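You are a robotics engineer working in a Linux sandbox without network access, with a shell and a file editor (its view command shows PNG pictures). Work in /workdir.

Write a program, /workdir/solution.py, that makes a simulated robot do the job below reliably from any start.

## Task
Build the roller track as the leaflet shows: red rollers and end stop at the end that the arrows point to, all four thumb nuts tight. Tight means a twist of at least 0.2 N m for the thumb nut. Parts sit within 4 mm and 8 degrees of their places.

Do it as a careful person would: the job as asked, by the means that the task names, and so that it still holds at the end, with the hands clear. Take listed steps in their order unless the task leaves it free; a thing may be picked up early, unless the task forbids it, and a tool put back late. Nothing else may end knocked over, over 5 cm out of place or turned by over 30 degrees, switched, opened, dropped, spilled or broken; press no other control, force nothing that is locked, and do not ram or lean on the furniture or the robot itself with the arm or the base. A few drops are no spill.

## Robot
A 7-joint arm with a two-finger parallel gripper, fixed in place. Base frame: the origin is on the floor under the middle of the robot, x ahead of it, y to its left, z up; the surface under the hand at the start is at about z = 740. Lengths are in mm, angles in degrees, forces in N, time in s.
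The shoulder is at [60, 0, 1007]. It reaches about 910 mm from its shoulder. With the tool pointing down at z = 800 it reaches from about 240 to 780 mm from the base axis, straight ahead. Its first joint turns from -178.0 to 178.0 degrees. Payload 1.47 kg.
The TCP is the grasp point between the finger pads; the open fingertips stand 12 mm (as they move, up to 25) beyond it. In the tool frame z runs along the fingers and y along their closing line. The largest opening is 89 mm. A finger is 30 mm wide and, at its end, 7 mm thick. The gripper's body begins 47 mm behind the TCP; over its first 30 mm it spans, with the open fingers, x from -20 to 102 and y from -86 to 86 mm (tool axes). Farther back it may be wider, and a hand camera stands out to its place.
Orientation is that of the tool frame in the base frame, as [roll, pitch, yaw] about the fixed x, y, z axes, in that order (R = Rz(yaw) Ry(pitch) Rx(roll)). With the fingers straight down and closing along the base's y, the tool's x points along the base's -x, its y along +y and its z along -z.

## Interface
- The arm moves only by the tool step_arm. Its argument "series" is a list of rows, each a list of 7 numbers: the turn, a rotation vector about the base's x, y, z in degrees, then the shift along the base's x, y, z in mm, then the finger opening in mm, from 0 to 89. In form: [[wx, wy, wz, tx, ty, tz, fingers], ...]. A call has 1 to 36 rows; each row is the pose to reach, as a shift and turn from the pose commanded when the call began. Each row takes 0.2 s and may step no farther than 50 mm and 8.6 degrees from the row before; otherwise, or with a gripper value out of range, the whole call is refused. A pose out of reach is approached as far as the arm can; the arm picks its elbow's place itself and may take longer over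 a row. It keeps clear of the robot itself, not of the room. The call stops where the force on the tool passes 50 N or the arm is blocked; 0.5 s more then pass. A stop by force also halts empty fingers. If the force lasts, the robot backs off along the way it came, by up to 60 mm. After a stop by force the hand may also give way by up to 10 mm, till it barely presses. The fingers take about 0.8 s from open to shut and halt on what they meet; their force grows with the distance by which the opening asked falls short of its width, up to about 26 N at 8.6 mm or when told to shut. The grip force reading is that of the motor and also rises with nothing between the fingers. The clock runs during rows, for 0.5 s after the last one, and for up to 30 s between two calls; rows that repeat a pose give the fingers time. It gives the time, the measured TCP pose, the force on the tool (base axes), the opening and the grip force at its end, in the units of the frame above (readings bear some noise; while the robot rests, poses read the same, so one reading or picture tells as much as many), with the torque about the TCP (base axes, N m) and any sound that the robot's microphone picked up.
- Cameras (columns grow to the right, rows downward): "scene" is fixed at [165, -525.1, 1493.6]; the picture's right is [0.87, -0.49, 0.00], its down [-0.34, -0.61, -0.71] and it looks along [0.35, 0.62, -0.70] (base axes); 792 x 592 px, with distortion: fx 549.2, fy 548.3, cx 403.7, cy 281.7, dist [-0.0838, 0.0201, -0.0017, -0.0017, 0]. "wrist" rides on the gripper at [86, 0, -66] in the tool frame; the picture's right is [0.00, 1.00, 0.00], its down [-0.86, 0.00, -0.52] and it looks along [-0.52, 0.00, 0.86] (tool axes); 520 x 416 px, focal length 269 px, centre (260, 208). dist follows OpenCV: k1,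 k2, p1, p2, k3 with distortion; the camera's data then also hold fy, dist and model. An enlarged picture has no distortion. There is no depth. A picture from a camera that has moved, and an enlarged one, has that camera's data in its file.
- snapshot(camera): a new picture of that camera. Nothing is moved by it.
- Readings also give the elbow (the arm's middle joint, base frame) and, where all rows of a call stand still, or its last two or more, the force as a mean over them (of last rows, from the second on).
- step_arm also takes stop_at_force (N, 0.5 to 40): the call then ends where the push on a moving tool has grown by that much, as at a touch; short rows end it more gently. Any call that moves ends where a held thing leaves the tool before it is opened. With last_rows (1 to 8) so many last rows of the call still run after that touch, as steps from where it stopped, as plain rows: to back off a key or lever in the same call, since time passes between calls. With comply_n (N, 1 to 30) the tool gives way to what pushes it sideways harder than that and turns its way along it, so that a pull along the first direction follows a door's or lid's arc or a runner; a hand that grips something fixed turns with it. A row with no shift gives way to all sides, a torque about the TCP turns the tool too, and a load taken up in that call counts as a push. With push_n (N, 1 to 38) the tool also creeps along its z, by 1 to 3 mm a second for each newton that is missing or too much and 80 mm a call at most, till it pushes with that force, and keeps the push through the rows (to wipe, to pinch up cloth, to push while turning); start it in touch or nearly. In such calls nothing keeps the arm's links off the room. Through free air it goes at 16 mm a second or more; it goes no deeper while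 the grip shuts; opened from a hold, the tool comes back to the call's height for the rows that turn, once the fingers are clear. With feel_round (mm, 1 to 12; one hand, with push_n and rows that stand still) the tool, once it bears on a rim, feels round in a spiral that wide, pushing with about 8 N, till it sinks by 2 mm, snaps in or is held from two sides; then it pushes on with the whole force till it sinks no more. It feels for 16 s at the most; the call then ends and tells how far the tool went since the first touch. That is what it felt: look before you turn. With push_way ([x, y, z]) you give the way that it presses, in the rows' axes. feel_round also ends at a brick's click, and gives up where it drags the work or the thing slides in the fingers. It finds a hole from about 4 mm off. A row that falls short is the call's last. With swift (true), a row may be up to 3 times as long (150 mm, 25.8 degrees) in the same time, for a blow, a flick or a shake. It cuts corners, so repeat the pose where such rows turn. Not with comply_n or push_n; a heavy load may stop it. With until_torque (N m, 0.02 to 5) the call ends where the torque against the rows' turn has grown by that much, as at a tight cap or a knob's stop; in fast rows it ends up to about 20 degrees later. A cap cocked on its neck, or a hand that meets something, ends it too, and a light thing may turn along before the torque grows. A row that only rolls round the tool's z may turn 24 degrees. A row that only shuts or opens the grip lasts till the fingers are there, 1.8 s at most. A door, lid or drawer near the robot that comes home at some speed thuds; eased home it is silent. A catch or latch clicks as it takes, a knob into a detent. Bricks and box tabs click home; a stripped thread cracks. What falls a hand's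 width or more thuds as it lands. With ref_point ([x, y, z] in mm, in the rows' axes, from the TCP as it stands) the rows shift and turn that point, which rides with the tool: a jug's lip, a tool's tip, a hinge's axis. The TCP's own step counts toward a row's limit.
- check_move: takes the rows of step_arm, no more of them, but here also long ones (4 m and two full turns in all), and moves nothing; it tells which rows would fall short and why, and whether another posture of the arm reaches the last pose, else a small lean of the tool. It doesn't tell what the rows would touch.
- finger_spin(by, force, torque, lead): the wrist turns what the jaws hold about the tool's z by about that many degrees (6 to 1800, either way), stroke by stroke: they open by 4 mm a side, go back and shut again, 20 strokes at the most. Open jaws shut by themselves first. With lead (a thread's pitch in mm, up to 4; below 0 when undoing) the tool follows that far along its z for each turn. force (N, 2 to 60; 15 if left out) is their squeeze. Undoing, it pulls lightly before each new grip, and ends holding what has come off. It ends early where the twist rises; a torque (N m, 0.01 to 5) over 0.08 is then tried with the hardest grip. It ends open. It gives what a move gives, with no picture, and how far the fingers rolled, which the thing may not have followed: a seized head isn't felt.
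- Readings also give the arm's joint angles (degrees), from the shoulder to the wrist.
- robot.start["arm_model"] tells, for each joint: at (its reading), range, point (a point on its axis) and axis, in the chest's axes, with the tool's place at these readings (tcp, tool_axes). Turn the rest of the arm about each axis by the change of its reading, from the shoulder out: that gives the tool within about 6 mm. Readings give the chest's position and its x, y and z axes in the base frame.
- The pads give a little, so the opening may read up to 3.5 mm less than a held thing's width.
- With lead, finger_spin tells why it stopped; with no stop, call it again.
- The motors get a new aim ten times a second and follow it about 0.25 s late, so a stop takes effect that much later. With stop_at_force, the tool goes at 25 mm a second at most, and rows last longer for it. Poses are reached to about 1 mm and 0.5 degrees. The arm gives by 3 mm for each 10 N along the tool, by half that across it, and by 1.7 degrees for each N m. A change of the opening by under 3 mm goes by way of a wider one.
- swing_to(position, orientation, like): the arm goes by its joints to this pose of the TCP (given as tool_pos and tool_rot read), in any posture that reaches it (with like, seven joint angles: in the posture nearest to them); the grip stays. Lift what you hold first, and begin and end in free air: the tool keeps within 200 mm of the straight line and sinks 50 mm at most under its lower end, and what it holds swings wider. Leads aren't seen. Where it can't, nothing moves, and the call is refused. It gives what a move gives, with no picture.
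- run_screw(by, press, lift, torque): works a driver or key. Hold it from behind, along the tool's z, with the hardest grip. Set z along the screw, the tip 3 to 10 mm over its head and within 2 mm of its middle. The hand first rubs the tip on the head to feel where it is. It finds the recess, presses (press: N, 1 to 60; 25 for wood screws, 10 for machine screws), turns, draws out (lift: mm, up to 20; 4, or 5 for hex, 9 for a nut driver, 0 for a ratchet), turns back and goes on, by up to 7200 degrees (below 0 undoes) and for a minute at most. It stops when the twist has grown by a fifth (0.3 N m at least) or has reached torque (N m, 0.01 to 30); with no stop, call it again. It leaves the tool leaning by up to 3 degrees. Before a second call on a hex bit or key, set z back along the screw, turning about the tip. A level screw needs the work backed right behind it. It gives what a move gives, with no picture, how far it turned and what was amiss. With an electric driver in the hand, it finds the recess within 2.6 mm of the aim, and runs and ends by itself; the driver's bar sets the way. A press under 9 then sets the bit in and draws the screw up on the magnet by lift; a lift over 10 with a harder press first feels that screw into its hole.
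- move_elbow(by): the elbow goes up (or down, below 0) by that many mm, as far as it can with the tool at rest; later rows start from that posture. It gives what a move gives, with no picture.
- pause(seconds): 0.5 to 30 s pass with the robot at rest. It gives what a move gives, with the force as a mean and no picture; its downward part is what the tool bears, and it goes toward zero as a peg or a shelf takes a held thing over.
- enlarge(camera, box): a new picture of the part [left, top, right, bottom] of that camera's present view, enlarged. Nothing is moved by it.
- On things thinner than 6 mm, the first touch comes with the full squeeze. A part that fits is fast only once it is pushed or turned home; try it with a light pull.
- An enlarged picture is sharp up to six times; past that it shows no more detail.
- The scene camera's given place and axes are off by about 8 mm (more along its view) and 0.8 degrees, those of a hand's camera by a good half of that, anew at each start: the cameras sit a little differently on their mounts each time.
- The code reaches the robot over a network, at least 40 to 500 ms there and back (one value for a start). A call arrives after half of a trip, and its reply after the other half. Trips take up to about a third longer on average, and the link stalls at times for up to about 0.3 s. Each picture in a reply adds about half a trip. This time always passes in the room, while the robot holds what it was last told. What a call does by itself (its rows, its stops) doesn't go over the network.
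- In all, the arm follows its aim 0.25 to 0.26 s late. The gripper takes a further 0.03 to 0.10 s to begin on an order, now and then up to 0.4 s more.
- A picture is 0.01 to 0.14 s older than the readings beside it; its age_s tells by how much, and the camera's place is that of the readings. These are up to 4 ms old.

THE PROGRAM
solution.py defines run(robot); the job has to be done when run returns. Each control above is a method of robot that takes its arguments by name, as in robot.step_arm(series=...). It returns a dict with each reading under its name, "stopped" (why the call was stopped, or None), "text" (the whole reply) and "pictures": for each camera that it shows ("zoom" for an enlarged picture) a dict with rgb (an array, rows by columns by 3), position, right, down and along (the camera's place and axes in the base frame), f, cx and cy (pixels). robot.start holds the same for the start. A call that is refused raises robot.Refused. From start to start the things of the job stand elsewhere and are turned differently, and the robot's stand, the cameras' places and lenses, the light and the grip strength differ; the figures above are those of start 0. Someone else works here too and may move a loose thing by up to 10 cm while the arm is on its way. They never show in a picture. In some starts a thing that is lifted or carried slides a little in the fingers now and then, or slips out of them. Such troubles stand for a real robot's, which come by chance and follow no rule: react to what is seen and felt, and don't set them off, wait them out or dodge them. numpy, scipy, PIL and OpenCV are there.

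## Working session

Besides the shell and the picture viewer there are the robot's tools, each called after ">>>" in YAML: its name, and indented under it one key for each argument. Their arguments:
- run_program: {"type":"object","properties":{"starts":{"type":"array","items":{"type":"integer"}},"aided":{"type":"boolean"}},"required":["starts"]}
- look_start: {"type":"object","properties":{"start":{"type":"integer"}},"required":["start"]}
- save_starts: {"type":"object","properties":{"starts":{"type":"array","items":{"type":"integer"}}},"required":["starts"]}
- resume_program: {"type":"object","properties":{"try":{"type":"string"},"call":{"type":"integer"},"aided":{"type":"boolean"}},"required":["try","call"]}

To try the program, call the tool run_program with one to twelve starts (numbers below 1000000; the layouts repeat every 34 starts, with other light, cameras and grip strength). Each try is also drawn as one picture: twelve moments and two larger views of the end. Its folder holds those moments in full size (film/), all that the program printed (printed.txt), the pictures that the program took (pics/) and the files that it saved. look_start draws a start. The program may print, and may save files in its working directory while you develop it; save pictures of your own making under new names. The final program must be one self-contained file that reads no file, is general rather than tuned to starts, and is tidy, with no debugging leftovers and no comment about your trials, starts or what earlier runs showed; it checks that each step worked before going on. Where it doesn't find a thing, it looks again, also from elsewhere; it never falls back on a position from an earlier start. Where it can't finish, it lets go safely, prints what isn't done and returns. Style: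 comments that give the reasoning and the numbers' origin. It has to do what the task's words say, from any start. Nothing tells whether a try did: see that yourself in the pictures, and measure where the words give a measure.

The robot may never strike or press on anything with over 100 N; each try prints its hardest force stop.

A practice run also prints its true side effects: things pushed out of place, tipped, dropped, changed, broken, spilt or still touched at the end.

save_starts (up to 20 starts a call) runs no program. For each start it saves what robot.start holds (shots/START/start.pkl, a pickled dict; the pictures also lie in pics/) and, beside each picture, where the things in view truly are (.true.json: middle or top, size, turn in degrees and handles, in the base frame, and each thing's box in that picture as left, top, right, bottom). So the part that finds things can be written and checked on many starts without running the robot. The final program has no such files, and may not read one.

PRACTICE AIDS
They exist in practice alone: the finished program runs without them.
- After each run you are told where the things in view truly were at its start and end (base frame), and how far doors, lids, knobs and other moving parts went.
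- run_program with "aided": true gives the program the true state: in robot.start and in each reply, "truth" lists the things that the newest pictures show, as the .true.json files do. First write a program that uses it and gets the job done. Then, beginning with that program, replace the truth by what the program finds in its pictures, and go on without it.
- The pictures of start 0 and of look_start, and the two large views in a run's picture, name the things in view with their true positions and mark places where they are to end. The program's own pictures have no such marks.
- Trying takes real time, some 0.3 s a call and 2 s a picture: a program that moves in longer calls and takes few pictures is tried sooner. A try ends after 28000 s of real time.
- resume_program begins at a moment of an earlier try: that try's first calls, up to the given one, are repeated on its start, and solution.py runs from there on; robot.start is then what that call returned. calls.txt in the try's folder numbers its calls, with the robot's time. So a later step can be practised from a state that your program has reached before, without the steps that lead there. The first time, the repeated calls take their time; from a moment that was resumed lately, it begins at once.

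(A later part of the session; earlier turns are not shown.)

View /tmp/z.png

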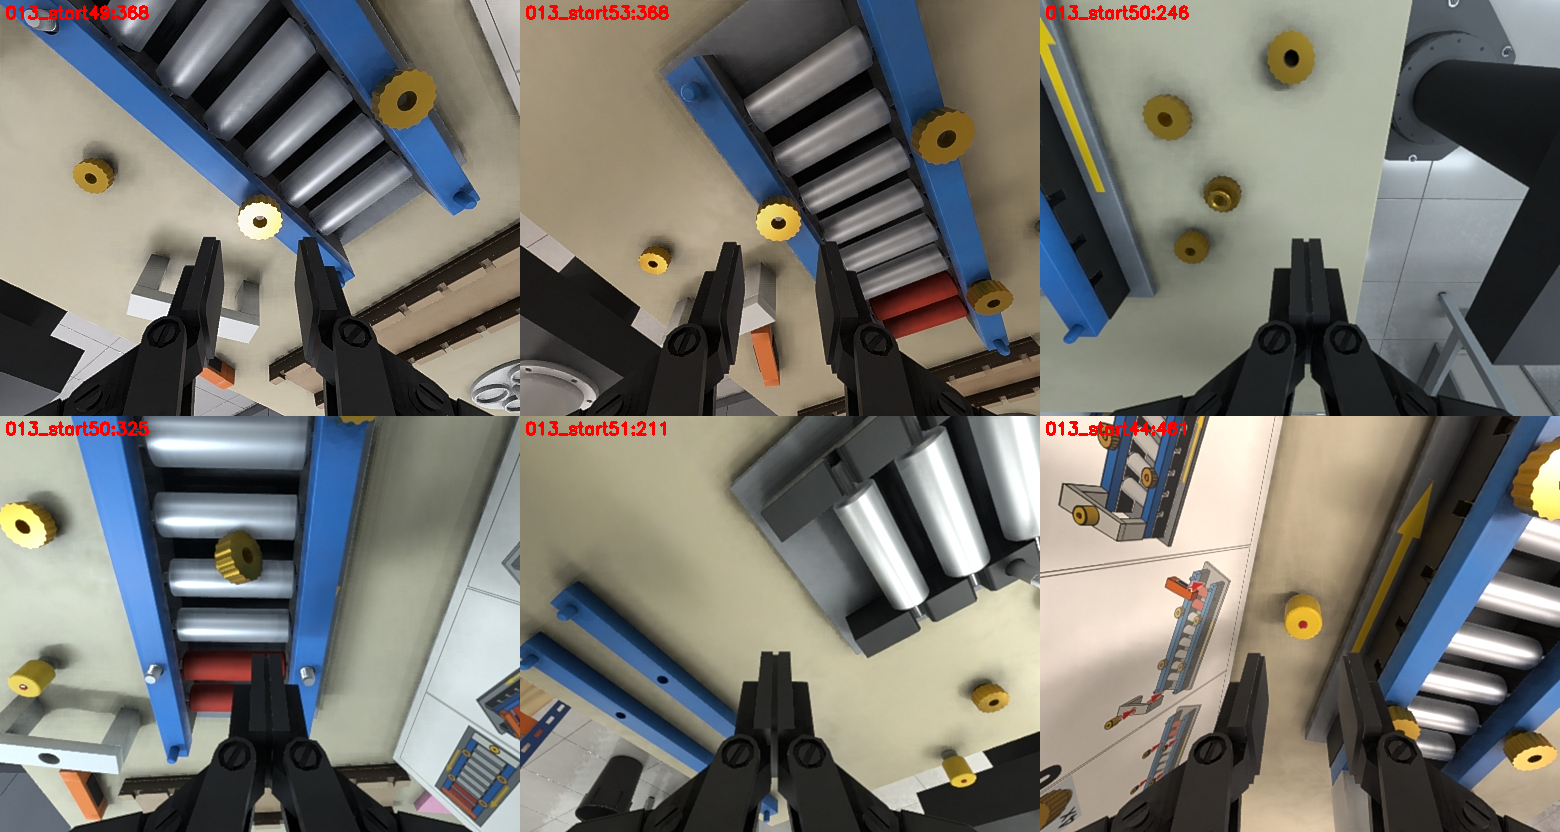

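```bash
cd /workdir && wc -l src/*.py dev/*.py && cat src/p1_geom.py src/p2_shapes.py
```

```text
   102 src/p1_geom.py
   265 src/p2_shapes.py
   320 src/p3_vision.py
    80 src/p4_arm.py
   181 src/p5_bench.py
   302 src/p6_job.py
    35 dev/basic.py
     3 dev/build.py
  1326 dev/core.py
   101 dev/dimfit.py
     7 dev/ev.py
    64 dev/hooks.py
    19 dev/moves.py
    14 dev/pics.py
    11 dev/sheet.py
    11 dev/sol_seq.py
    13 dev/vis.py
  2854 total
import functools
import itertools

import cv2
import numpy as np
from scipy.optimize import least_squares
from scipy.spatial.transform import Rotation


def frame(at=(0, 0, 0), turn=(0, 0, 0)):
    """A 4 x 4 pose from a place and a rotation vector in degrees."""
    pose = np.eye(4)
    pose[:3, :3] = Rotation.from_rotvec(np.array(turn, float), degrees=True).as_matrix()
    pose[:3, 3] = at
    return pose


def flat(x, y, z, yaw=0.0):
    return frame((x, y, z), (0, 0, yaw))


def inv(pose):
    return np.linalg.inv(pose)


def apply(pose, points):
    return np.asarray(points, float) @ pose[:3, :3].T + pose[:3, 3]


def turn_of(pose):
    return Rotation.from_matrix(pose[:3, :3]).as_rotvec(degrees=True)


def yaw_of(pose):
    return np.degrees(np.arctan2(pose[1, 0], pose[0, 0]))


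def raised(pose, by):
    return flat(0, 0, by) @ pose


def gap(a, b):
    """Distance (mm) and angle (degrees) between two poses."""
    return np.linalg.norm(a[:3, 3] - b[:3, 3]), np.linalg.norm(turn_of(inv(a) @ b))


DOWN = frame(turn=(180, 0, 0))
MOUNT = frame((86.3, 0, -66.35), (0, -31.15, 0)) @ frame(turn=(0, 0, 90))


class Kinematics:
    def __init__(self, start):
        model = start["arm_model"]
        chest = np.eye(4)
        chest[:3, :3] = np.array(start["chest axes"]).T
        chest[:3, 3] = start["chest position"]
        self.at = np.array(model["at"])
        self.range = np.array(model["range"])
        self.points = apply(chest, model["point"])
        axes = np.array(model["axis"]) @ chest[:3, :3].T
        self.axes = axes / np.linalg.norm(axes, axis=1)[:, None]
        self.tool = np.eye(4)
        self.tool[:3, :3] = Rotation.from_matrix(chest[:3, :3] @ np.array(model["tool_axes"]).T).as_matrix()
        self.tool[:3, 3] = apply(chest, model["tcp"])
        self.shoulder = self.points[1]

    def forward(self, joints):
        turns = Rotation.from_rotvec(self.axes * (joints - self.at)[:, None], degrees=True).as_matrix()
        R, t = np.eye(3), np.zeros(3)
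        axes, points = np.empty((7, 3)), np.empty((7, 3))
        for i, (turn, point) in enumerate(zip(turns, self.points)):
            axes[i], points[i] = R @ self.axes[i], R @ point + t
            R = R @ turn
            t = points[i] - R @ point
        pose = np.eye(4)
        pose[:3, :3], pose[:3, 3] = R @ self.tool[:3, :3], R @ self.tool[:3, 3] + t
        return pose, axes, points

    def posture(self, pose, stretch=42.0):
        x, y = pose[:2, 3] - self.shoulder[:2]
        bearing = np.degrees(np.arctan2(y, x))
        joints = np.array([bearing, 15, 0, 95, 0, 70, (bearing - yaw_of(pose) + 180) % 360 - 180])
        used = [0, 1, 3, 4, 5, 6]
        for _ in range(40):
            now, axes, points = self.forward(joints)
            error = np.r_[pose[:3, 3] - now[:3, 3], 200 * np.radians(turn_of(pose @ inv(now)))]
            if np.abs(error).max() < 0.2:
                joints[6] = (joints[6] + 180) % 360 - 180
                inside = (joints > self.range[:, 0] + 12) & (joints < self.range[:, 1] - 12)
                return joints if inside.all() and joints[3] >= stretch else None
            J = np.c_[np.cross(axes, now[:3, 3] - points), 200 * axes].T[:, used]
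            step = np.degrees(np.linalg.solve(J.T @ J + 25 * np.eye(6), J.T @ error))
            joints[used] += step * min(1, 25 / np.abs(step).max())
            if joints[3] < stretch - 14:
                return None
        return None


def aimed(point, yaw, distance, slant):
    """Tool pose whose camera looks at a point, slant degrees off the vertical."""
    camera = flat(*point, yaw) @ frame(turn=(0, slant - 31.15, 0)) @ DOWN @ frame(turn=turn_of(MOUNT)) @ frame((0, 0, -distance))
    return camera @ inv(MOUNT)
class Shape:
    """A part as the camera and the planner need it, in the part's own frame.

    Edge samples (point, tangent, tube radius) are fitted to pictures. Blocks and rods hide
    edges and are obstacles. Core points lie inside the part and must show its colour.
    """

    def __init__(self, name, colour):
        self.name, self.colour = name, colour
        self.edges = np.zeros((0, 7))
        self.blocks, self.rods = [], []

    def line(self, a, b, radius=0.0, spacing=4.0):
        a, b = np.array(a, float), np.array(b, float)
        length = np.linalg.norm(b - a)
        count = max(2, round(length / spacing))
        rows = [[*(a + (b - a) * (i + 1) / (count + 1)), *(b - a) / length, radius] for i in range(count)]
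        self.edges = np.vstack([self.edges, rows])

    def outline(self, x0, x1, y0, y1, z, spacing=4.0):
        corners = [(x0, y0, z), (x1, y0, z), (x1, y1, z), (x0, y1, z)]
        for i in range(4):
            self.line(corners[i - 1], corners[i], spacing=spacing)

    def ring(self, centre, radius, axis=2, count=24):
        u, v = np.eye(3)[(axis + 1) % 3], np.eye(3)[(axis + 2) % 3]
        t = np.arange(count)[:, None] * 2 * np.pi / count
        points = np.array(centre) + radius * (np.cos(t) * u + np.sin(t) * v)
        self.edges = np.vstack([self.edges, np.c_[points, np.cos(t) * v - np.sin(t) * u, np.zeros(count)]])

    def rod(self, a, b, radius, spacing=3.0):
        self.rods.append((np.array(a, float), np.array(b, float), radius))
        for side in (-1, 1):
            self.line(a, b, side * radius, spacing)

    def block(self, low, high, top=True, bottom=True, uprights=True, spacing=4.0):
        self.blocks.append((np.array(low, float), np.array(high, float)))
        for z, wanted in ((high[2], top), (low[2], bottom)):
            if wanted:
                self.outline(low[0], high[0], low[1], high[1], z, spacing)
        if uprights:
            for x in (low[0], high[0]):
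                for y in (low[1], high[1]):
                    self.line((x, y, low[2]), (x, y, high[2]))

    def finish(self, core=()):
        self.core = np.array(core, float)
        hull = [box_edges(low, high) for low, high in self.blocks]
        for a, b, radius in self.rods:
            rim = np.roll(disc(radius, 0), np.abs(b - a).argmax() + 1, axis=1)
            hull += [rim + centre for centre in np.linspace(a, b, int(np.linalg.norm(b - a) / 12) + 2)]
        self.hull = np.vstack(hull)
        self.low, self.high = self.hull.min(0), self.hull.max(0)
        self.corners = grid(*zip(self.low, self.high))
        return self

    def contour(self, eye):
        """The edge points; a rod's two side lines depend on where it is seen from."""
        points, tangents, radii = self.edges[:, :3], self.edges[:, 3:6], self.edges[:, 6:]
        side = np.cross(tangents, points - eye)
        return points + radii * side / (np.linalg.norm(side, axis=1, keepdims=True) + 1e-9)

    def hides(self, points, eye, grow):
        """Which points lie behind this shape, grown by so many mm, as seen from the eye."""
        rays = eye - points
        hidden = np.zeros(len(points), bool)
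        with np.errstate(all="ignore"):
            for low, high in self.blocks:
                a, b = (low - grow - points) / rays, (high + grow - points) / rays
                hidden |= np.minimum(a, b).max(1).clip(0) < np.maximum(a, b).min(1).clip(max=1)
            for a, b, radius in self.rods:
                length = np.linalg.norm(b - a)
                axis = (b - a) / length
                start, speed = (points - a) @ axis, rays @ axis
                q, d = points - a - start[:, None] * axis, rays - speed[:, None] * axis
                dd, qd = (d * d).sum(1), (q * d).sum(1)
                root = np.sqrt(qd * qd - dd * ((q * q).sum(1) - (radius + grow) ** 2))
                t0, t1 = (-grow - start) / speed, (length + grow - start) / speed
                enter = np.maximum((-qd - root) / dd, np.minimum(t0, t1))
                leave = np.minimum((-qd + root) / dd, np.maximum(t0, t1))
                hidden |= enter.clip(0) < leave.clip(max=1)
        return hidden

    def distance(self, points):
        """Least distance of these points from the shape, below zero inside it."""
        beyond = [np.maximum(low - points, points - high) for low, high in self.blocks]
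        for a, b, radius in self.rods:
            out = np.abs(points - (a + b) / 2)
            along = out @ (a != b) - np.linalg.norm(b - a) / 2
            beyond.append(np.c_[along, np.linalg.norm(out * (a == b), axis=1) - radius])
        return min((np.linalg.norm(out.clip(0), axis=1) + out.max(1).clip(max=0)).min() for out in beyond)


def clearance(a, a_pose, b, b_pose, enough):
    """Distance between two shapes, but no more than enough."""
    least = enough
    for one, other, pose in ((a, b, inv(a_pose) @ b_pose), (b, a, inv(b_pose) @ a_pose)):
        corners = apply(pose, other.corners)
        if (corners.min(0) > one.high + enough).any() or (corners.max(0) < one.low - enough).any():
            return enough
        points = apply(pose, other.hull)
        points = points[((points > one.low - enough) & (points < one.high + enough)).all(1)]
        if len(points):
            least = min(least, one.distance(points))
    return least


def grid(xs, ys, zs):
    return np.stack(np.meshgrid(xs, ys, zs, indexing="ij"), -1).reshape(-1, 3).astype(float)


def box_edges(low, high, spacing=10.0):
    """Points along the twelve edges of a box."""
    ends = [(a, b) for a, b in zip(low, high)]
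    lines = [np.linspace(a, b, int((b - a) / spacing) + 2) for a, b in ends]
    return np.vstack([grid(*[lines[j] if j == i else ends[j] for j in range(3)]) for i in range(3)])


def disc(radius, z):
    t = np.radians(np.arange(0, 360, 20))
    return np.c_[radius * np.cos(t), radius * np.sin(t), np.full(len(t), z)]


STUD_X, STUD_Y, STUD_TOP = 68.0, 47.0, 65.0
PLATE_TOP, RAIL_TOP, BAR_TOP = 10.0, 40.0, 56.0
NOTCH_PITCH, AXLE_HEIGHT, PEG_X = 34.0, 31.0, 148.0


def make_base():
    shape = Shape("track base", "grey")
    shape.block((-169.2, -74.4, 0), (169.2, 74.4, PLATE_TOP), bottom=False, uprights=False, spacing=6)
    for y in (-65.5, 65.5):
        shape.line((-60, y - 3, PLATE_TOP), (-60, y + 3, PLATE_TOP))
        for side in (-1, 1):
            shape.line((-60, y + 3 * side, PLATE_TOP), (30, y + 3 * side, PLATE_TOP))
            shape.line((30, y + 7.5 * side, PLATE_TOP), (60.7, y, PLATE_TOP))
            shape.line((30, y + 7.5 * side, PLATE_TOP), (30, y + 3 * side, PLATE_TOP))
            stud = (side * STUD_X, np.sign(y) * STUD_Y)
            shape.rod((*stud, PLATE_TOP), (*stud, STUD_TOP - 1), 4)
            shape.ring((*stud, STUD_TOP), 2.9, count=10)
    return shape.finish(grid(np.arange(-160, 161, 10), np.arange(-55, 56, 11), [PLATE_TOP]))


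def make_rail():
    shape = Shape("notched rail", "black")
    shape.block((-159.8, -8.9, 0), (159.8, 8.9, 18), top=False, uprights=False, spacing=6)
    cuts = [-159.8] + [(i - 3.5) * NOTCH_PITCH + side * 5 for i in range(8) for side in (-1, 1)] + [159.8]
    for x0, x1 in zip(cuts[::2], cuts[1::2]):
        shape.block((x0, -8.9, 0), (x1, 8.9, 29.8), bottom=False, uprights=False)
    for side in (-1, 1):
        shape.ring((side * STUD_X, 0, 29.8), 4.8)
        for y in (-8.9, 8.9):
            shape.line((side * 159.8, y, 0), (side * 159.8, y, 30))
    return shape.finish(grid(np.arange(-155, 156, 5), [-4, 4], [14]))


def make_bar():
    shape = Shape("guide bar", "blue")
    shape.block((-159.8, -8.75, 0), (159.8, 8.75, 15.9), spacing=5)
    for side in (-1, 1):
        shape.ring((side * STUD_X, 0, 15.9), 4.6)
        shape.rod((side * PEG_X, 0, 16), (side * PEG_X, 0, 26), 3.9, 2)
    return shape.finish(grid(np.arange(-155, 156, 5), [-4, 4], [8]))


def make_roller(name, colour):
    shape = Shape(name, colour)
    shape.rod((-34.7, 0, 0), (34.7, 0, 0), 11)
    for side in (-1, 1):
        shape.ring((side * 34.7, 0, 0), 11, axis=0, count=32)
        shape.ring((side * 36, 0, 0), 9.7, axis=0, count=32)
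        shape.rod((side * 36, 0, 0), (side * 50.5, 0, 0), 3)
        shape.ring((side * 51, 0, 0), 2.6, axis=0, count=12)
    return shape.finish(grid(np.arange(-30, 31, 5), [-5, 0, 5], [0]))


def make_nut():
    shape = Shape("thumb nut", "brass")
    shape.rod((0, 0, 6), (0, 0, 15.9), 12.7, 2)
    shape.rod((0, 0, 0), (0, 0, 6), 8)
    shape.ring((0, 0, 15.9), 12.7, count=36)
    shape.ring((0, 0, 6), 12.7, count=36)
    shape.ring((0, 0, 15.9), 4.2, count=36)
    return shape.finish(disc(8.5, 13))


def make_sensor():
    shape = Shape("tray sensor", "yellow")
    shape.rod((0, 0, 10.3), (0, 0, 29.4), 11.9, 2)
    shape.rod((0, 0, 0), (0, 0, 10), 7.8)
    shape.ring((0, 0, 29.3), 11.7, count=24)
    shape.ring((0, 0, 10.6), 11.7, count=36)
    shape.ring((0, 0, 30), 3.1, count=20)
    shape.ring((0, 0, 0.5), 7.7, count=24)
    return shape.finish(disc(7.5, 21))


def make_stop():
    shape = Shape("end stop", "orange")
    shape.block((-55.7, -9.8, 0), (55.7, 9.8, 19.7), spacing=3)
    shape.blocks.append((np.array([-28.0, -12, 3]), np.array([28.0, 12, 17])))
    return shape.finish(grid(np.arange(-50, 51, 5), [-5, 0, 5], [16]))


def make_bridge():
    shape = Shape("sensor bridge", "white")
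    shape.block((-55.8, -13.8, 40), (55.8, 13.8, 49.7), bottom=False, spacing=3)
    shape.ring((0, 0, 49.7), 8.6, count=32)
    for side in (-1, 1):
        shape.line((-38, side * 13.8, 40), (38, side * 13.8, 40))
        x0, x1 = sorted((side * 38.2, side * 55.8))
        shape.block((x0, -13.8, 0), (x1, 13.8, 40), top=False)
    core = grid(np.arange(-50, 51, 5), [-8, 0, 8], [48])
    return shape.finish(core[np.abs(core[:, 0]) > 12])


def make_leaflet():
    """An A3 sheet that leans back by 30 degrees; x runs along its foot, y away from the reader."""
    shape = Shape("leaflet", "paper")
    lean = np.tan(np.radians(30))
    shape.line((-210, 0, 0), (210, 0, 0), spacing=6)
    for x in (-210, 210):
        shape.line((x, 0, 0), (x, 120 * lean, 120))
    for z in range(0, 260, 20):
        shape.blocks.append((np.array([-210, z * lean + 3, z]), np.array([210, 190, z + 20.0])))
    return shape.finish([(x, z * lean, z) for x in range(-200, 201, 8) for z in (8, 14, 20, 26)])


def make_spools():
    """The stack of spools beside the leaflet's left edge, in the leaflet's frame, with room to spare."""
    shape = Shape("spools", "black")
    shape.block((-460, 30, 0), (-210, 280, 210))
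    return shape.finish()


BASE, RAIL, BAR, NUT = make_base(), make_rail(), make_bar(), make_nut()
PLAIN, BRAKE = make_roller("plain roller", "steel"), make_roller("red roller", "red")
SENSOR, STOP, BRIDGE = make_sensor(), make_stop(), make_bridge()
LEAFLET, SPOOLS = make_leaflet(), make_spools()


def fingertip(opening):
    """How far the fingertips stand beyond the TCP; they swing on links."""
    return np.interp(opening, (0, 20, 30, 40, 60, 75, 89), (24.5, 25.2, 24.9, 24.0, 21.2, 17.5, 12.3))


def hand_boxes(opening):
    """Finger, its rib and its links, for each side, in the tool frame."""
    inner, tip = opening / 2, fingertip(opening)
    one = np.array([[(-15, inner, tip - 42), (15, inner + 7, tip)],
                    [(-10, inner + 7, tip - 42), (10, inner + 13, tip - 19)],
                    [(-18, inner - 1, tip - 60), (18, inner + 22, tip - 40)],
                    [(-20, inner - 3, -80), (20, inner + 45, tip - 60)]])
    return np.vstack([one, np.sort(one * (1, -1, 1), axis=1)])


@functools.lru_cache(maxsize=None)
def hand(opening):
    """Fingers, body, camera and wrist, in the tool frame."""
    shape = Shape("hand", "black")
    shape.blocks = list(hand_boxes(opening))
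    for low, high in (((-22, -60, -80), (102, 60, -47)), ((60, -24, -115), (122, 24, -47)),
                      ((-65, -60, -260), (60, 60, -80))):
        shape.block(low, high, top=False, bottom=False, uprights=False)
    return shape.finish()
```

```bash
cd /workdir && cat src/p3_vision.py
```

```text
# Colours as ranges of (brightness, log red/green, log green/blue), all relative to the table top,
# which takes out the light and the camera's cast.
COLOURS = {
    "grey": [((0.5, 1.3), (-0.2, 0.02), (-0.35, -0.11))],
    "black": [((0.0, 0.58), (-0.2, 0.02), (-0.35, -0.04))],
    "blue": [((0.2, 1.5), (-1.5, -0.28), (-1.2, -0.35))],
    "red": [((0.2, 1.3), (0.5, 2.0), (-0.2, 0.2))],
    "orange": [((0.35, 1.5), (0.3, 0.85), (0.22, 1.0))],
    "yellow": [((0.4, 1.7), (-0.05, 0.28), (0.4, 2.0))],
    "brass": [((0.25, 2.5), (-0.08, 0.35), (0.25, 2.0)), ((1.35, 2.5), (-0.12, 0.2), (-0.22, 0.25))],
    "white": [((1.05, 2.5), (-0.15, 0.03), (-0.3, -0.08))],
    "steel": [((0.62, 2.5), (-0.15, 0.1), (-0.3, -0.08))],
    "paper": [((1.0, 2.5), (-0.15, 0.03), (-0.3, -0.05))],
}


MOUNT_SPREAD = np.array([4, 4, 5, 0.5, 0.5, 0.5])


class View:
    """One picture of the hand camera, with the mount's error taken out."""

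    def __init__(self, picture, opening, eyes):
        self.eyes = eyes
        self.rgb = cv2.GaussianBlur(picture["rgb"].astype(np.float32), (0, 0), 0.7)
        self.size = np.array(self.rgb.shape[1::-1])
        self.f, self.centre = picture["f"], np.array([picture["cx"], picture["cy"]]) - 0.5
        self.given = np.eye(4)
        self.given[:3, :3] = Rotation.from_matrix(np.c_[picture["right"], picture["down"], picture["along"]]).as_matrix()
        self.given[:3, 3] = picture["position"]
        self.tool = self.given @ inv(MOUNT)
        self.opening = opening
        self.cache = {}

    @property
    def camera(self):
        return self.given @ self.eyes.mount_error

    def project(self, points):
        local = apply(inv(self.camera), points)
        return local[..., :2] / local[..., 2:].clip(1) * self.f + self.centre

    def sample(self, image, pixels, how=cv2.INTER_LINEAR):
        pixels = np.asarray(pixels, np.float32)
        rows = pixels.reshape(-1, pixels.shape[-2], 2)
        return cv2.remap(image, rows, None, how).reshape(pixels.shape[:-1] + image.shape[2:])

    def free(self):
        """1 where the picture shows the room, 0 at its border and on the fingers."""
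        margin = 1.0 if self.eyes.calibrated else 7.0
        if ("free", margin) not in self.cache:
            mask = np.zeros(self.rgb.shape[:2], np.uint8)
            mask[4:-4, 4:-4] = 1
            for low, high in hand_boxes(self.opening):
                corners = self.project(apply(self.tool, grid(*zip(low - margin, high + margin))))
                cv2.fillConvexPoly(mask, cv2.convexHull(corners.astype(np.int32)), 0)
            self.cache["free", margin] = mask
        return self.cache["free", margin]

    def shows(self, points, others=()):
        """Which of these points are in sight, given other (shape, pose) things in the way."""
        pixels = self.project(points)
        seen = self.sample(self.free(), pixels, cv2.INTER_NEAREST) > 0
        for shape, pose in others:
            corners = self.project(apply(pose, grid(*zip(shape.low - 1, shape.high + 1))))
            behind = seen & (pixels > corners.min(0)).all(1) & (pixels < corners.max(0)).all(1)
            if behind.any():
                back = inv(pose)
                seen[behind] = ~shape.hides(apply(back, points[behind]), apply(back, self.camera[:3, 3]), 1.0)
        return seen

    def coloured(self, colour):
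        """+1 where the picture has this colour, -1 where not, 0 where nothing is seen."""
        if "tones" not in self.cache:
            ratio = (self.rgb + 8) / (self.eyes.table_colour + 8)
            logs = np.log(ratio)
            self.cache["tones"] = ratio.mean(2), logs[..., 0] - logs[..., 1], logs[..., 1] - logs[..., 2]
        if colour not in self.cache:
            hit = np.any([np.all([(tone > low) & (tone < high) for tone, (low, high) in zip(self.cache["tones"], ranges)], 0)
                          for ranges in COLOURS[colour]], 0)
            self.cache[colour] = np.where(hit, 1, -1).astype(np.float32)
        return self.cache[colour] * self.free()

    def grain(self, blur):
        """Edge direction as a doubled angle, of length near 1 on any clear edge, dark or bright."""
        blur = max(0.6, round(blur * 2) / 2)
        if blur not in self.cache:
            smooth = cv2.GaussianBlur(self.rgb, (0, 0), blur)
            level = smooth.mean(2, keepdims=True) + 25
            gy, gx = (g / level for g in np.gradient(smooth, axis=(0, 1)))
            xx, yy, xy = (gx * gx).sum(2), (gy * gy).sum(2), (gx * gy).sum(2)
            faint = (0.07 / np.hypot(blur, 1)) ** 2
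            self.cache[blur] = (np.dstack([xx - yy, 2 * xy]) / (xx + yy + faint)[..., None]).astype(np.float32)
        return self.cache[blur]

    def edge_offsets(self, pixels, normals, reach):
        """Distance along each normal to the clearest near edge, and whether there is one."""
        steps = np.arange(-int(reach) - 3, int(reach) + 4)
        along = normals[:, ::-1] * (-1, 1)
        across = steps[None, :, None] * normals[:, None]
        profile = np.mean([self.sample(self.rgb, (pixels + side * along)[:, None] + across, cv2.INTER_CUBIC)
                           for side in (-1, 0, 1)], 0)
        slope = np.linalg.norm(profile[:, 2:] - profile[:, :-2], axis=2)
        contrast = (slope / (profile[:, 1:-1].mean(2) + 25))[:, 1:-1]
        peak = (slope[:, 1:-1] >= slope[:, 2:]) & (slope[:, 1:-1] > slope[:, :-2]) & (contrast > 0.05)
        score = peak * contrast.clip(max=0.5) ** 0.7 * np.exp(-0.5 * (steps[2:-2] / (0.6 * reach)) ** 2)
        rows, best = np.arange(len(pixels)), score.argmax(1)
        before, at, after = (slope[rows, best + i] for i in range(3))
        return steps[best + 2] + 0.5 * (before - after) / np.minimum(before - 2 * at + after, -1e-6), score[rows, best] > 0


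class Trace:
    """The edges of one shape that one view can see."""

    def __init__(self, view, shape, pose, others=(), offset=np.eye(4)):
        self.view = view
        eye = apply(inv(pose @ offset), view.camera[:3, 3])
        points = shape.contour(eye)
        keep = view.shows(apply(pose @ offset, points), others)
        if shape is not LEAFLET:
            keep &= ~shape.hides(points, eye, -0.3)
        self.points, self.tangents = apply(offset, points[keep]), shape.edges[keep, 3:6] @ offset[:3, :3].T

    def linear(self, pose):
        """Pixels, edge normals, pixels per mm, and how the pixels move with the part and the camera."""
        into = inv(self.view.camera) @ pose
        local = apply(into, self.points)
        depth = local[:, 2:].clip(1)
        scale = self.view.f / depth
        by_local = np.zeros((len(local), 2, 3))
        by_local[:, 0, 0] = by_local[:, 1, 1] = 1
        by_local[:, :, 2] = -local[:, :2] / depth
        by_local *= scale[..., None]
        by_shift = by_local @ into[:3, :3]
        by_part = np.concatenate([by_shift, np.radians(np.cross(self.points[:, None], by_shift))], 2)
        by_camera = -np.concatenate([by_local, np.radians(np.cross(local[:, None], by_local))], 2)
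        tangents = np.einsum("nij,nj->ni", by_shift, self.tangents)
        normals = tangents[:, ::-1] * (-1, 1) / (np.linalg.norm(tangents, axis=1, keepdims=True) + 1e-9)
        return local[:, :2] * scale + self.view.centre, normals, np.median(scale), by_part, by_camera

    def agreement(self, pose, moves, blur_mm):
        """Summed agreement of model and picture edges for each small move of the part."""
        pixels, normals, scale, by_part, _ = self.linear(pose)
        grain = self.view.sample(self.view.grain(blur_mm * scale), pixels + np.einsum("nij,mj->mni", by_part, moves))
        return grain[..., 0] @ (normals[:, 0] ** 2 - normals[:, 1] ** 2) + grain[..., 1] @ (2 * normals.prod(1))


def traces_of(views, shape, pose, others):
    """The traces of a shape, or of a rigid group given as a list of (shape, offset)."""
    group = shape if isinstance(shape, list) else [(shape, np.eye(4))]
    traces = []
    for i, (member, offset) in enumerate(group):
        rest = list(others) + [(other, pose @ place) for j, (other, place) in enumerate(group) if j != i]
        traces += [Trace(view, member, pose, rest, offset) for view in views]
    return [trace for trace in traces if len(trace.points) >= 8]


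def moved(pose, move):
    return pose @ frame(move[:3], move[3:])


def search(views, shape, pose, spans, others=(), step=1.5):
    """The best pose on a grid of shifts (mm) and turns (degrees) about the part's own axes."""
    traces = traces_of(views, shape, pose, others)
    if not traces:
        return pose
    turn_step = np.degrees(1.3 * step / max(np.abs(t.points).max() for t in traces))
    axes = [np.linspace(-span, span, 2 * int(np.ceil(span / size)) + 1)
            for span, size in zip(spans, [step] * 3 + [turn_step] * 3)]
    moves = np.stack(np.meshgrid(*axes), -1).reshape(-1, 6)
    score = np.concatenate([sum(t.agreement(pose, some, 0.5 * step) for t in traces)
                            for some in np.array_split(moves, len(moves) // 2000 + 1)])
    return moved(pose, moves[score.argmax()])


def refine(views, shape, pose, freedom, others=(), reaches=(2.5, 1.5, 1.0, 0.7), mount_freedom=0.0):
    """Robust least squares of model edges on picture edges.

    Freedom is how far each of the part's six moves may be expected to go; mount_freedom the same
    for the camera on its mount. Reaches are the distances in mm within which edges are sought.
    """
    spread = np.maximum(np.r_[freedom, np.broadcast_to(mount_freedom, 6)], 1e-4)
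    total = np.zeros(12)
    eyes = views[0].eyes
    for reach in reaches:
        rows, gaps, widths = [], [], []
        for trace in traces_of(views, shape, pose, others):
            pixels, normals, scale, by_part, by_camera = trace.linear(pose)
            width = max(reach * scale, 2.0)
            offsets, found = trace.view.edge_offsets(pixels, normals, width)
            # An edge is placed to about 0.4 pixels, and the model is true to about 0.2 mm.
            noise = np.hypot(0.4, 0.2 * scale)
            rows.append(np.einsum("ni,nij->nj", normals, np.concatenate([by_part, by_camera], 2))[found] / noise)
            gaps.append(offsets[found] / noise)
            widths.append(np.full(found.sum(), 0.4 * width / noise))
        if not rows:
            break
        rows, gaps, widths = np.vstack(rows), np.concatenate(gaps), np.concatenate(widths)
        step = np.zeros(12)
        for _ in range(5):
            # Neighbouring samples share their errors, so ten count as one.
            weights = 0.1 / (1 + ((gaps - rows @ step) / widths) ** 2) ** 2
            step = np.linalg.solve(rows.T @ (weights[:, None] * rows) + np.diag(spread ** -2.0),
                                   rows.T @ (weights * gaps) - total / spread ** 2)
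        total += step
        pose = moved(pose, step[:6])
        if np.any(mount_freedom):
            eyes.mount_error = moved(eyes.mount_error, step[6:])
    return pose


def edge_score(views, shape, pose, others=()):
    """Near 1 where all the edges in sight are in the pictures, near 0 where they are not."""
    traces = traces_of(views, shape, pose, others)
    return float(sum(t.agreement(pose, np.zeros((1, 6)), 0.3)[0] for t in traces) / max(1, sum(len(t.points) for t in traces)))


def judge(views, shape, pose, others=()):
    """How well edges and colour agree with the part being there (each up to 1), and the share in sight."""
    core = apply(pose, shape.core)
    seen = np.array([view.shows(core, others) for view in views])
    colours = np.array([view.sample(view.coloured(shape.colour), view.project(core)) for view in views])
    return edge_score(views, shape, pose, others), float((colours[seen] > 0).sum() / max(1, seen.sum())), float(seen.any(0).mean())


def blobs(views, shape, rest, centre, radius, most):
    """Poses, best first, at which the part's outline covers its colour and little else.

    Rest is the part's pose lying at the origin's x and y. The pictures are mapped onto the level of
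    the part's middle, where its outline has its true size.
    """
    cell = 3.0
    core = apply(rest, shape.core)
    xs, ys = (np.arange(c - radius, c + radius, cell) for c in centre[:2])
    plane = grid(xs, ys, [core[:, 2].mean()]).reshape(len(xs), len(ys), 3)
    maps = np.array([view.sample(view.coloured(shape.colour), view.project(plane)) for view in views])
    level = maps.sum(0) / np.maximum(np.abs(maps).sum(0), 1)
    corners = apply(rest, shape.hull if shape is not LEAFLET else grid([-210, 210], [0, 60], [0]))[:, :2]
    low, high = corners.min(0), corners.max(0)
    if shape in (PLAIN, BRAKE):
        low[0], high[0] = -36, 36
    half = int(np.linalg.norm(np.maximum(-low, high) + 14) / cell) + 1
    cells = grid(*[np.arange(-half, half + 1) * cell] * 2, [0])
    if shape is LEAFLET:
        yaws = np.arange(-126, -53, 3)
    elif shape in (NUT, SENSOR) and abs(rest[2, 2]) > 0.9:
        yaws = [0]
    else:
        yaws = np.arange(0, 180, 2.5 if high[0] > 100 else 6)
    scores = []
    for yaw in yaws:
        local = apply(flat(0, 0, 0, -yaw), cells)[:, :2]
        outside = np.maximum(low - local, local - high).max(1)
        if len(yaws) == 1:
            outside = np.linalg.norm(local, axis=1) - high[0]
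        inner, outer = outside < -1.5, (outside > 5) & (outside < 14)
        if shape is LEAFLET:
            outer &= local[:, 1] < 15
        kernel = (inner / inner.sum() - outer / outer.sum()) / 2
        scores.append(cv2.filter2D(level, -1, kernel.reshape(2 * half + 1, -1), borderType=cv2.BORDER_CONSTANT))
    scores = np.array(scores)
    best, which = scores.max(0), scores.argmax(0)
    poses = []
    while len(poses) < most and best.max() > 0.25:
        i, j = np.unravel_index(best.argmax(), best.shape)
        spot = flat(xs[i], ys[j], 0, yaws[which[i, j]])
        poses.append(spot @ rest)
        near = np.abs(apply(inv(spot), plane)[..., :2])
        best[(near < (0.8 * (high - low)).clip(20)).all(2)] = 0
    return poses


def along_arrows(views, base):
    """The base's pose, turned if need be so that its x runs the way the arrows point."""
    barbs = grid([33, 35, 37, 39], [-70.3, -60.7, 60.7, 70.3], [PLATE_TOP])
    ways = [base, base @ flat(0, 0, 0, 180)]
    yellow = [sum(view.sample(view.coloured("yellow"), view.project(apply(way, barbs))).sum() for view in views)
              for way in ways]
    log("arrows", yellow)  #dbg
    return ways[int(np.argmax(yellow))]


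class Eyes:
    def __init__(self):
        self.mount_error = np.eye(4)
        self.calibrated = False
        self.table_colour = None

    def learn_table_colour(self, views, table):
        """The table is the commonest colour on the work surface in front of the robot."""
        points = grid(np.arange(400, 760, 6), np.arange(-450, 450, 6), [table])
        colours = np.vstack([view.sample(view.rgb, view.project(points))[view.shows(points)] for view in views])
        tones = -np.diff(np.log(colours + 8), axis=1)
        counts, a, b = np.histogram2d(*tones.T, bins=np.arange(-1, 1, 0.02))
        i, j = np.unravel_index(cv2.GaussianBlur(counts, (0, 0), 1).argmax(), counts.shape)
        self.table_colour = np.median(colours[np.linalg.norm(tones - (a[i] + 0.01, b[j] + 0.01), axis=1) < 0.04], 0)

    def calibrate(self, views, base):
        """Finds the camera's error on its mount, and the base's pose, from views of the base.

        The error shifts the base by up to 15 mm in a picture, more than lies between neighbouring
        edges. So each view is first fitted alone, and these fits give the start for the joint one.
        """
        marks = grid([-120, 0, 120], [-60, 60], [PLATE_TOP])
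        seen = []
        for view in views:
            alone = search([view], BASE, base, (18, 18, 12, 0, 0, 2), step=3)
            alone = refine([view], BASE, alone, (5, 5, 5, 1, 1, 1), reaches=(4, 3, 2, 1.5))
            seen.append(view.project(apply(alone, marks)))

        def misfit(x):
            self.mount_error = frame(x[4:7], x[7:])
            points = apply(base @ flat(*x[:4]), marks)
            gaps = [(view.project(points) - pixels).ravel() * 250 / view.f for view, pixels in zip(views, seen)]
            return np.r_[np.concatenate(gaps), x[2] / 3, x[4:] / MOUNT_SPREAD]

        x = least_squares(misfit, np.zeros(10), loss="soft_l1").x
        self.mount_error = frame(x[4:7], x[7:])
        return refine(views, BASE, base @ flat(*x[:4]), (5, 5, 1, 0, 0, 1), reaches=(2.5, 2, 1.5, 1, 0.7, 0.7),
                      mount_freedom=MOUNT_SPREAD)
```

```bash
cd /workdir && cat src/p4_arm.py src/p5_bench.py
```

```text
class Trouble(Exception):
    """A step went wrong in a way that a fresh look and another go may mend."""


class Arm:
    def __init__(self, robot):
        self.robot, self.reading = robot, robot.start
        self.kinematics = Kinematics(robot.start)
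        self.opening = 89
        # Rows count from the commanded pose. The arm lands about 0.5 mm beside it, anew with each
        # move, so goals are measured from the aim: making up for the last miss would add a second.
        self.aim = self.pose

    @property
    def pose(self):
        pose = frame(self.reading["tool_pos"])
        pose[:3, :3] = Rotation.from_euler("xyz", self.reading["tool_rot"], degrees=True).as_matrix()
        return pose

    @property
    def width(self):
        return self.reading["grip_width"]

    def rows(self, rows, openings=None, **options):
        """Runs rows of (turn, shift); tells whether they ran to their end."""
        openings = openings or [self.opening] * len(rows)
        self.reading = self.robot.step_arm(series=np.c_[rows, openings].astype(float).tolist(), **options)
        self.opening = openings[-1]
        goal = frame(turn=rows[-1][:3]) @ self.aim
        goal[:3, 3] = self.aim[:3, 3] + rows[-1][3:]
        return self.arrived(goal)

    def arrived(self, goal):
        done = not self.reading["stopped"] and "out of reach" not in self.reading["text"]
        self.aim = goal if done else self.pose
        return done

    def move(self, goal, step=40.0, **options):
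        """A straight move, in rows of at most this many mm."""
        turn, shift = turn_of(goal @ inv(self.aim)), goal[:3, 3] - self.aim[:3, 3]
        count = int(np.clip(np.ceil(max(np.linalg.norm(shift) / step, np.linalg.norm(turn) / 8)), 1, 36))
        return self.rows([np.r_[turn, shift] * (i + 1) / count for i in range(count)], **options)

    def roll(self, by, step=23.5, **options):
        """Turns the tool about its own axis, clockwise as seen from above."""
        count = int(np.ceil(abs(by) / step))
        return self.rows([np.r_[self.aim[:3, 2] * by * (i + 1) / count, 0, 0, 0] for i in range(count)], **options)

    def regrip(self, by, sink, opening):
        """Opens, rolls the tool back and shuts again, all in one call."""
        count = int(np.ceil(abs(by) / 23.5))
        shares = [0, *np.arange(1, count + 1) / max(count, 1), 1]
        return self.rows([np.r_[self.aim[:3, 2] * by, 0, 0, -sink] * share for share in shares], [opening] * (count + 1) + [0])

    def twist(self, pose):
        """How far the wrist is rolled, clockwise, from the middle of its range."""
        x, y = pose[:2, 3] - self.kinematics.shoulder[:2]
        return (np.degrees(np.arctan2(y, x)) - yaw_of(pose) + 180) % 360 - 180

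    def swing(self, goal, joints):
        angles = Rotation.from_matrix(goal[:3, :3]).as_euler("xyz", degrees=True)
        self.reading = self.robot.swing_to(position=goal[:3, 3].tolist(), orientation=angles.tolist(), like=joints.tolist())
        return self.arrived(goal)

    def fingers(self, opening):
        if opening != self.opening:
            self.opening = opening
            self.rows([np.zeros(6)])

    def within_reach(self, pose, most=200):
        """The pose, drawn toward the shoulder as far as the arm needs, and its joint angles."""
        for pull in range(0, most + 1, 10):
            joints = self.kinematics.posture(self.drawn_in(pose, pull))
            if joints is not None:
                return self.drawn_in(pose, pull), joints
        return None, None

    def drawn_in(self, pose, by):
        way = self.kinematics.shoulder[:2] - pose[:2, 3]
        return flat(*way * by / np.linalg.norm(way), 0) @ pose
TABLE = 740.0
COUNTS = {RAIL: 2, BAR: 2, BRAKE: 2, PLAIN: 6, STOP: 1, BRIDGE: 1, SENSOR: 1, NUT: 4}
ROLLERS, ROUND = (PLAIN, BRAKE), (NUT, SENSOR)
RACK_HEIGHT = 19.0


class Part:
    def __init__(self, shape, pose, seat=None):
        self.shape, self.pose, self.seat = shape, pose, seat


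class Bench:
    """What is known of the table: the track so far, the loose parts, and what stands around them."""

    def __init__(self, robot):
        self.robot, self.arm, self.eyes = robot, Arm(robot), Eyes()
        self.base = None
        self.fixtures, self.loose = [], []
        self.mounted = []  # poses in the base's frame
        self.held = None  # pose in the tool's frame

    def track(self):
        return [(BASE, np.eye(4))] + [(part.shape, part.pose) for part in self.mounted]

    def things(self, but=None):
        track = [] if self.base is None else [(shape, self.base @ place) for shape, place in self.track()]
        return track + [(part.shape, part.pose) for part in self.loose if part is not but]

    def room(self, tool, opening, held=None, but=None, enough=15.0):
        """Least distance of the hand, and of what it holds, from the table and all on it."""
        bodies = [(hand(opening), tool)] + ([(held.shape, tool @ held.pose)] if held else [])
        least = min(enough, *(apply(pose, shape.hull)[:, 2].min() - TABLE for shape, pose in bodies))
        for body, thing in itertools.product(bodies, self.things(but) + self.fixtures):
            least = clearance(*body, *thing, least)
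        return least

    def look(self, at=None, zoom=2.0):
        """A picture of the hand camera; with a point given, an enlarged one about that point."""
        view = View(self.robot.snapshot(camera="wrist")["pictures"]["wrist"], self.arm.width, self.eyes)
        if at is None:
            return [view]
        half = view.size / zoom / 2
        centre = np.clip(view.project(at), half, view.size - half)
        picture = self.robot.enlarge(camera="wrist", box=np.r_[centre - half, centre + half].tolist())["pictures"]["zoom"]
        return [view, View(picture, self.arm.width, self.eyes)]

    def lowest(self, tool):
        points = apply(tool, hand(self.arm.opening).hull)
        if self.held:
            points = np.vstack([points, apply(tool @ self.held.pose, self.held.shape.hull)])
        return points[:, 2].min()

    def above(self, tool, level):
        """The pose raised until all that the arm carries is so high over the table, and within reach."""
        return self.arm.within_reach(raised(tool, max(0, TABLE + level - self.lowest(tool))))

    def swing_room(self, a, b):
        count = int(np.abs(b - a).max() / 4) + 2
        poses = [self.arm.kinematics.forward(joints)[0] for joints in np.linspace(a, b, count)]
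        return min(self.room(pose, self.arm.opening, self.held) for pose in poses)

    def travel(self, goal):
        """Brings the hand over the goal by the lowest clear way."""
        arm, here = self.arm, self.arm.aim
        # A swing turns the joints evenly. Where a long part would sweep the leaflet, it goes by way
        # of a pose nearer the robot.
        for level, detour in itertools.product((80, 100, 125, 150, 200, 280), (0, 70, 140)):
            stops = [self.above(here, level), self.above(goal, level)]
            if self.lowest(here) > TABLE + level - 3:
                stops[0] = here, np.array(arm.reading["joint angles"])
            if any(pose is None for pose, _ in stops):
                continue
            if detour:
                middle = arm.kinematics.forward((stops[0][1] + stops[1][1]) / 2)[0]
                stops.insert(1, self.above(arm.drawn_in(middle, detour), level))
            if stops[1][0] is not None and all(self.swing_room(a[1], b[1]) >= 12 for a, b in zip(stops, stops[1:])):
                break
        else:
            raise Trouble("no clear way")
        log("travel", level, detour, stops[-1][0][:3, 3], yaw_of(stops[-1][0]))  #dbg
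        self.rise(stops[0][0])
        for pose, joints in stops[1:]:
            if not arm.swing(pose, joints):
                raise Trouble("stopped on the way")

    def rise(self, goal):
        if gap(goal, self.arm.pose)[0] > 3 and not self.arm.move(goal, 25):
            raise Trouble("stopped on the way up")

    def view_from(self, point, yaw, distance, slant):
        """Takes the camera to look at a point, if the arm can get it there."""
        pose, _ = self.arm.within_reach(aimed(point, yaw, distance, slant), 120)
        if pose is None or self.room(pose, self.arm.opening, enough=30) < 30:
            return False
        self.travel(pose)
        return True

    def overview(self, x=520):
        self.arm.fingers(89)
        sides = (330, 0, -330) if self.arm.pose[1, 3] > 0 else (-330, 0, 330)
        return [self.look()[0] for y in sides if self.view_from((x, y, TABLE), 0, 490, 0)]

    def settle(self, views, shape, pose, others=(), slack=1.0):
        """Fits a part that lies flat near this pose."""
        long = shape.high[0] > 100
        turn = 0 if shape in ROUND else 2.5 if long else 6
        spans = np.array([(40 if shape is RAIL else 15) if long else 9, 7 + 6 * (shape.high[1] > 50), 0, 0, 0, turn])
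        pose = search(views, shape, pose, spans * slack, others, step=2)
        return refine(views, shape, pose, (5, 5, 0.5, 0, 0, turn), others)

    def first_look(self):
        views = self.overview()
        self.eyes.learn_table_colour(views, TABLE)
        table = flat(0, 0, TABLE)
        for pose in blobs(views, LEAFLET, table, (700, 0), 420, 1):
            pose = self.settle(views, LEAFLET, pose)
            self.fixtures = [(LEAFLET, pose), (SPOOLS, pose)]
        bases = [self.settle(views, BASE, pose) for pose in blobs(views, BASE, table, (560, 0), 500, 3)]
        self.base = max(bases, key=lambda pose: sum(judge(views, BASE, pose)[:2]))
        middle, close = self.base[:3, 3] + (0, 0, 20), []
        for yaw, distance, slant in ((-90, 330, 5), (-110, 220, 35), (0, 260, -5), (110, 220, 35), (90, 330, 5)):
            if self.view_from(middle, yaw, distance, slant):
                close += self.look(middle)
        for _ in range(2):
            self.base = along_arrows(close, self.eyes.calibrate(close, self.base))
        self.eyes.calibrated = True
        log("base", self.base[:3, 3], yaw_of(self.base), judge(close, BASE, self.base), len(close), self.eyes.mount_error[:3, 3], turn_of(self.eyes.mount_error))  #dbg
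        self.take_stock(views)

    def survey(self):
        views = self.overview()
        pose = search(views, self.track(), self.base, (14, 14, 0, 0, 0, 4), step=2)
        pose = refine(views, self.track(), pose, (5, 5, 0.5, 0, 0, 2))
        log("survey base", (inv(self.base) @ pose)[:3, 3], yaw_of(inv(self.base) @ pose), judge(views, BASE, pose, [(s, pose @ p) for s, p in self.track()[1:]]), error(BASE, pose))  #dbg
        if gap(pose, self.base)[0] > 3:
            self.base = pose
        self.take_stock(views)

    def take_stock(self, views):
        """Finds the loose parts; where two claim one spot, the better fit has it."""
        self.loose, found = [], []
        track = self.things()
        for shape, count in COUNTS.items():
            count -= sum(part.shape is shape for part in self.mounted)
            for height in ((RACK_HEIGHT,) if shape in ROLLERS else (0,)) * (count > 0):
                for pose in blobs(views, shape, flat(0, 0, TABLE + height), self.base[:2, 3], 620, COUNTS[shape] + 4):
                    pose = self.settle(views, shape, pose, track)
                    edges, colour, _ = judge(views, shape, pose, track)
                    log("  cand", shape.name, pose[:3, 3], edges, colour, error(shape, pose))  #dbg
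                    if edges > 0.3 and colour > 0.6:
                        found.append((edges + 0.3 * colour, Part(shape, pose)))
        for _, part in sorted(found, key=lambda entry: -entry[0]):
            have = sum(other.shape is part.shape for other in self.loose + self.mounted)
            if have < COUNTS[part.shape] and all(clearance(part.shape, part.pose, *thing, 1) > -3 for thing in self.things()):
                self.loose.append(part)
        log("stock", [(part.shape.name, error(part.shape, part.pose)[:2].round().tolist()) for part in self.loose])  #dbg

    def fit_track(self, views, others=()):
        """The base's pose in these pictures; the camera's own place is only known to 0.3 mm."""
        return refine(views, self.track(), self.base, (1, 1, 0.5, 0, 0, 0.4), others, reaches=(2, 1.5, 1, 0.7))

    def inspect(self):
        """Measures each mounted part anew; returns those that are not at their seats."""
        self.arm.fingers(89)
        views = []
        for x, yaw in ((-60, -90), (60, -90), (0, 60)):
            spot = apply(self.base, (x, 0, BAR_TOP))
            if self.view_from(spot, yaw, 260, 10):
                views += self.look(spot)
        self.base = refine(views, BASE, self.base, (2, 2, 0.3, 0, 0, 1), self.things()[1:], reaches=(3, 2, 1.5, 1))
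        amiss = []
        for part in self.mounted:
            others = [(BASE, self.base)] + [(p.shape, self.base @ p.pose) for p in self.mounted if p is not part]
            pose = refine(views, part.shape, self.base @ part.pose, (2, 2, 1, 0, 0.3, 1 * (part.shape not in ROUND)), others)
            edges, colour, _ = judge(views, part.shape, pose, others)
            part.pose = inv(self.base) @ pose
            log("inspect", part.shape.name, edges, colour, part.pose[:3, 3] - part.seat[:3, 3], turn_of(inv(part.seat) @ part.pose), error(part.shape, pose))  #dbg
            if edges < 0.3 or gap(part.pose, part.seat)[0] > 3:
                amiss.append(part)
        keep(views[:2], self.things())  #dbg
        return amiss
```

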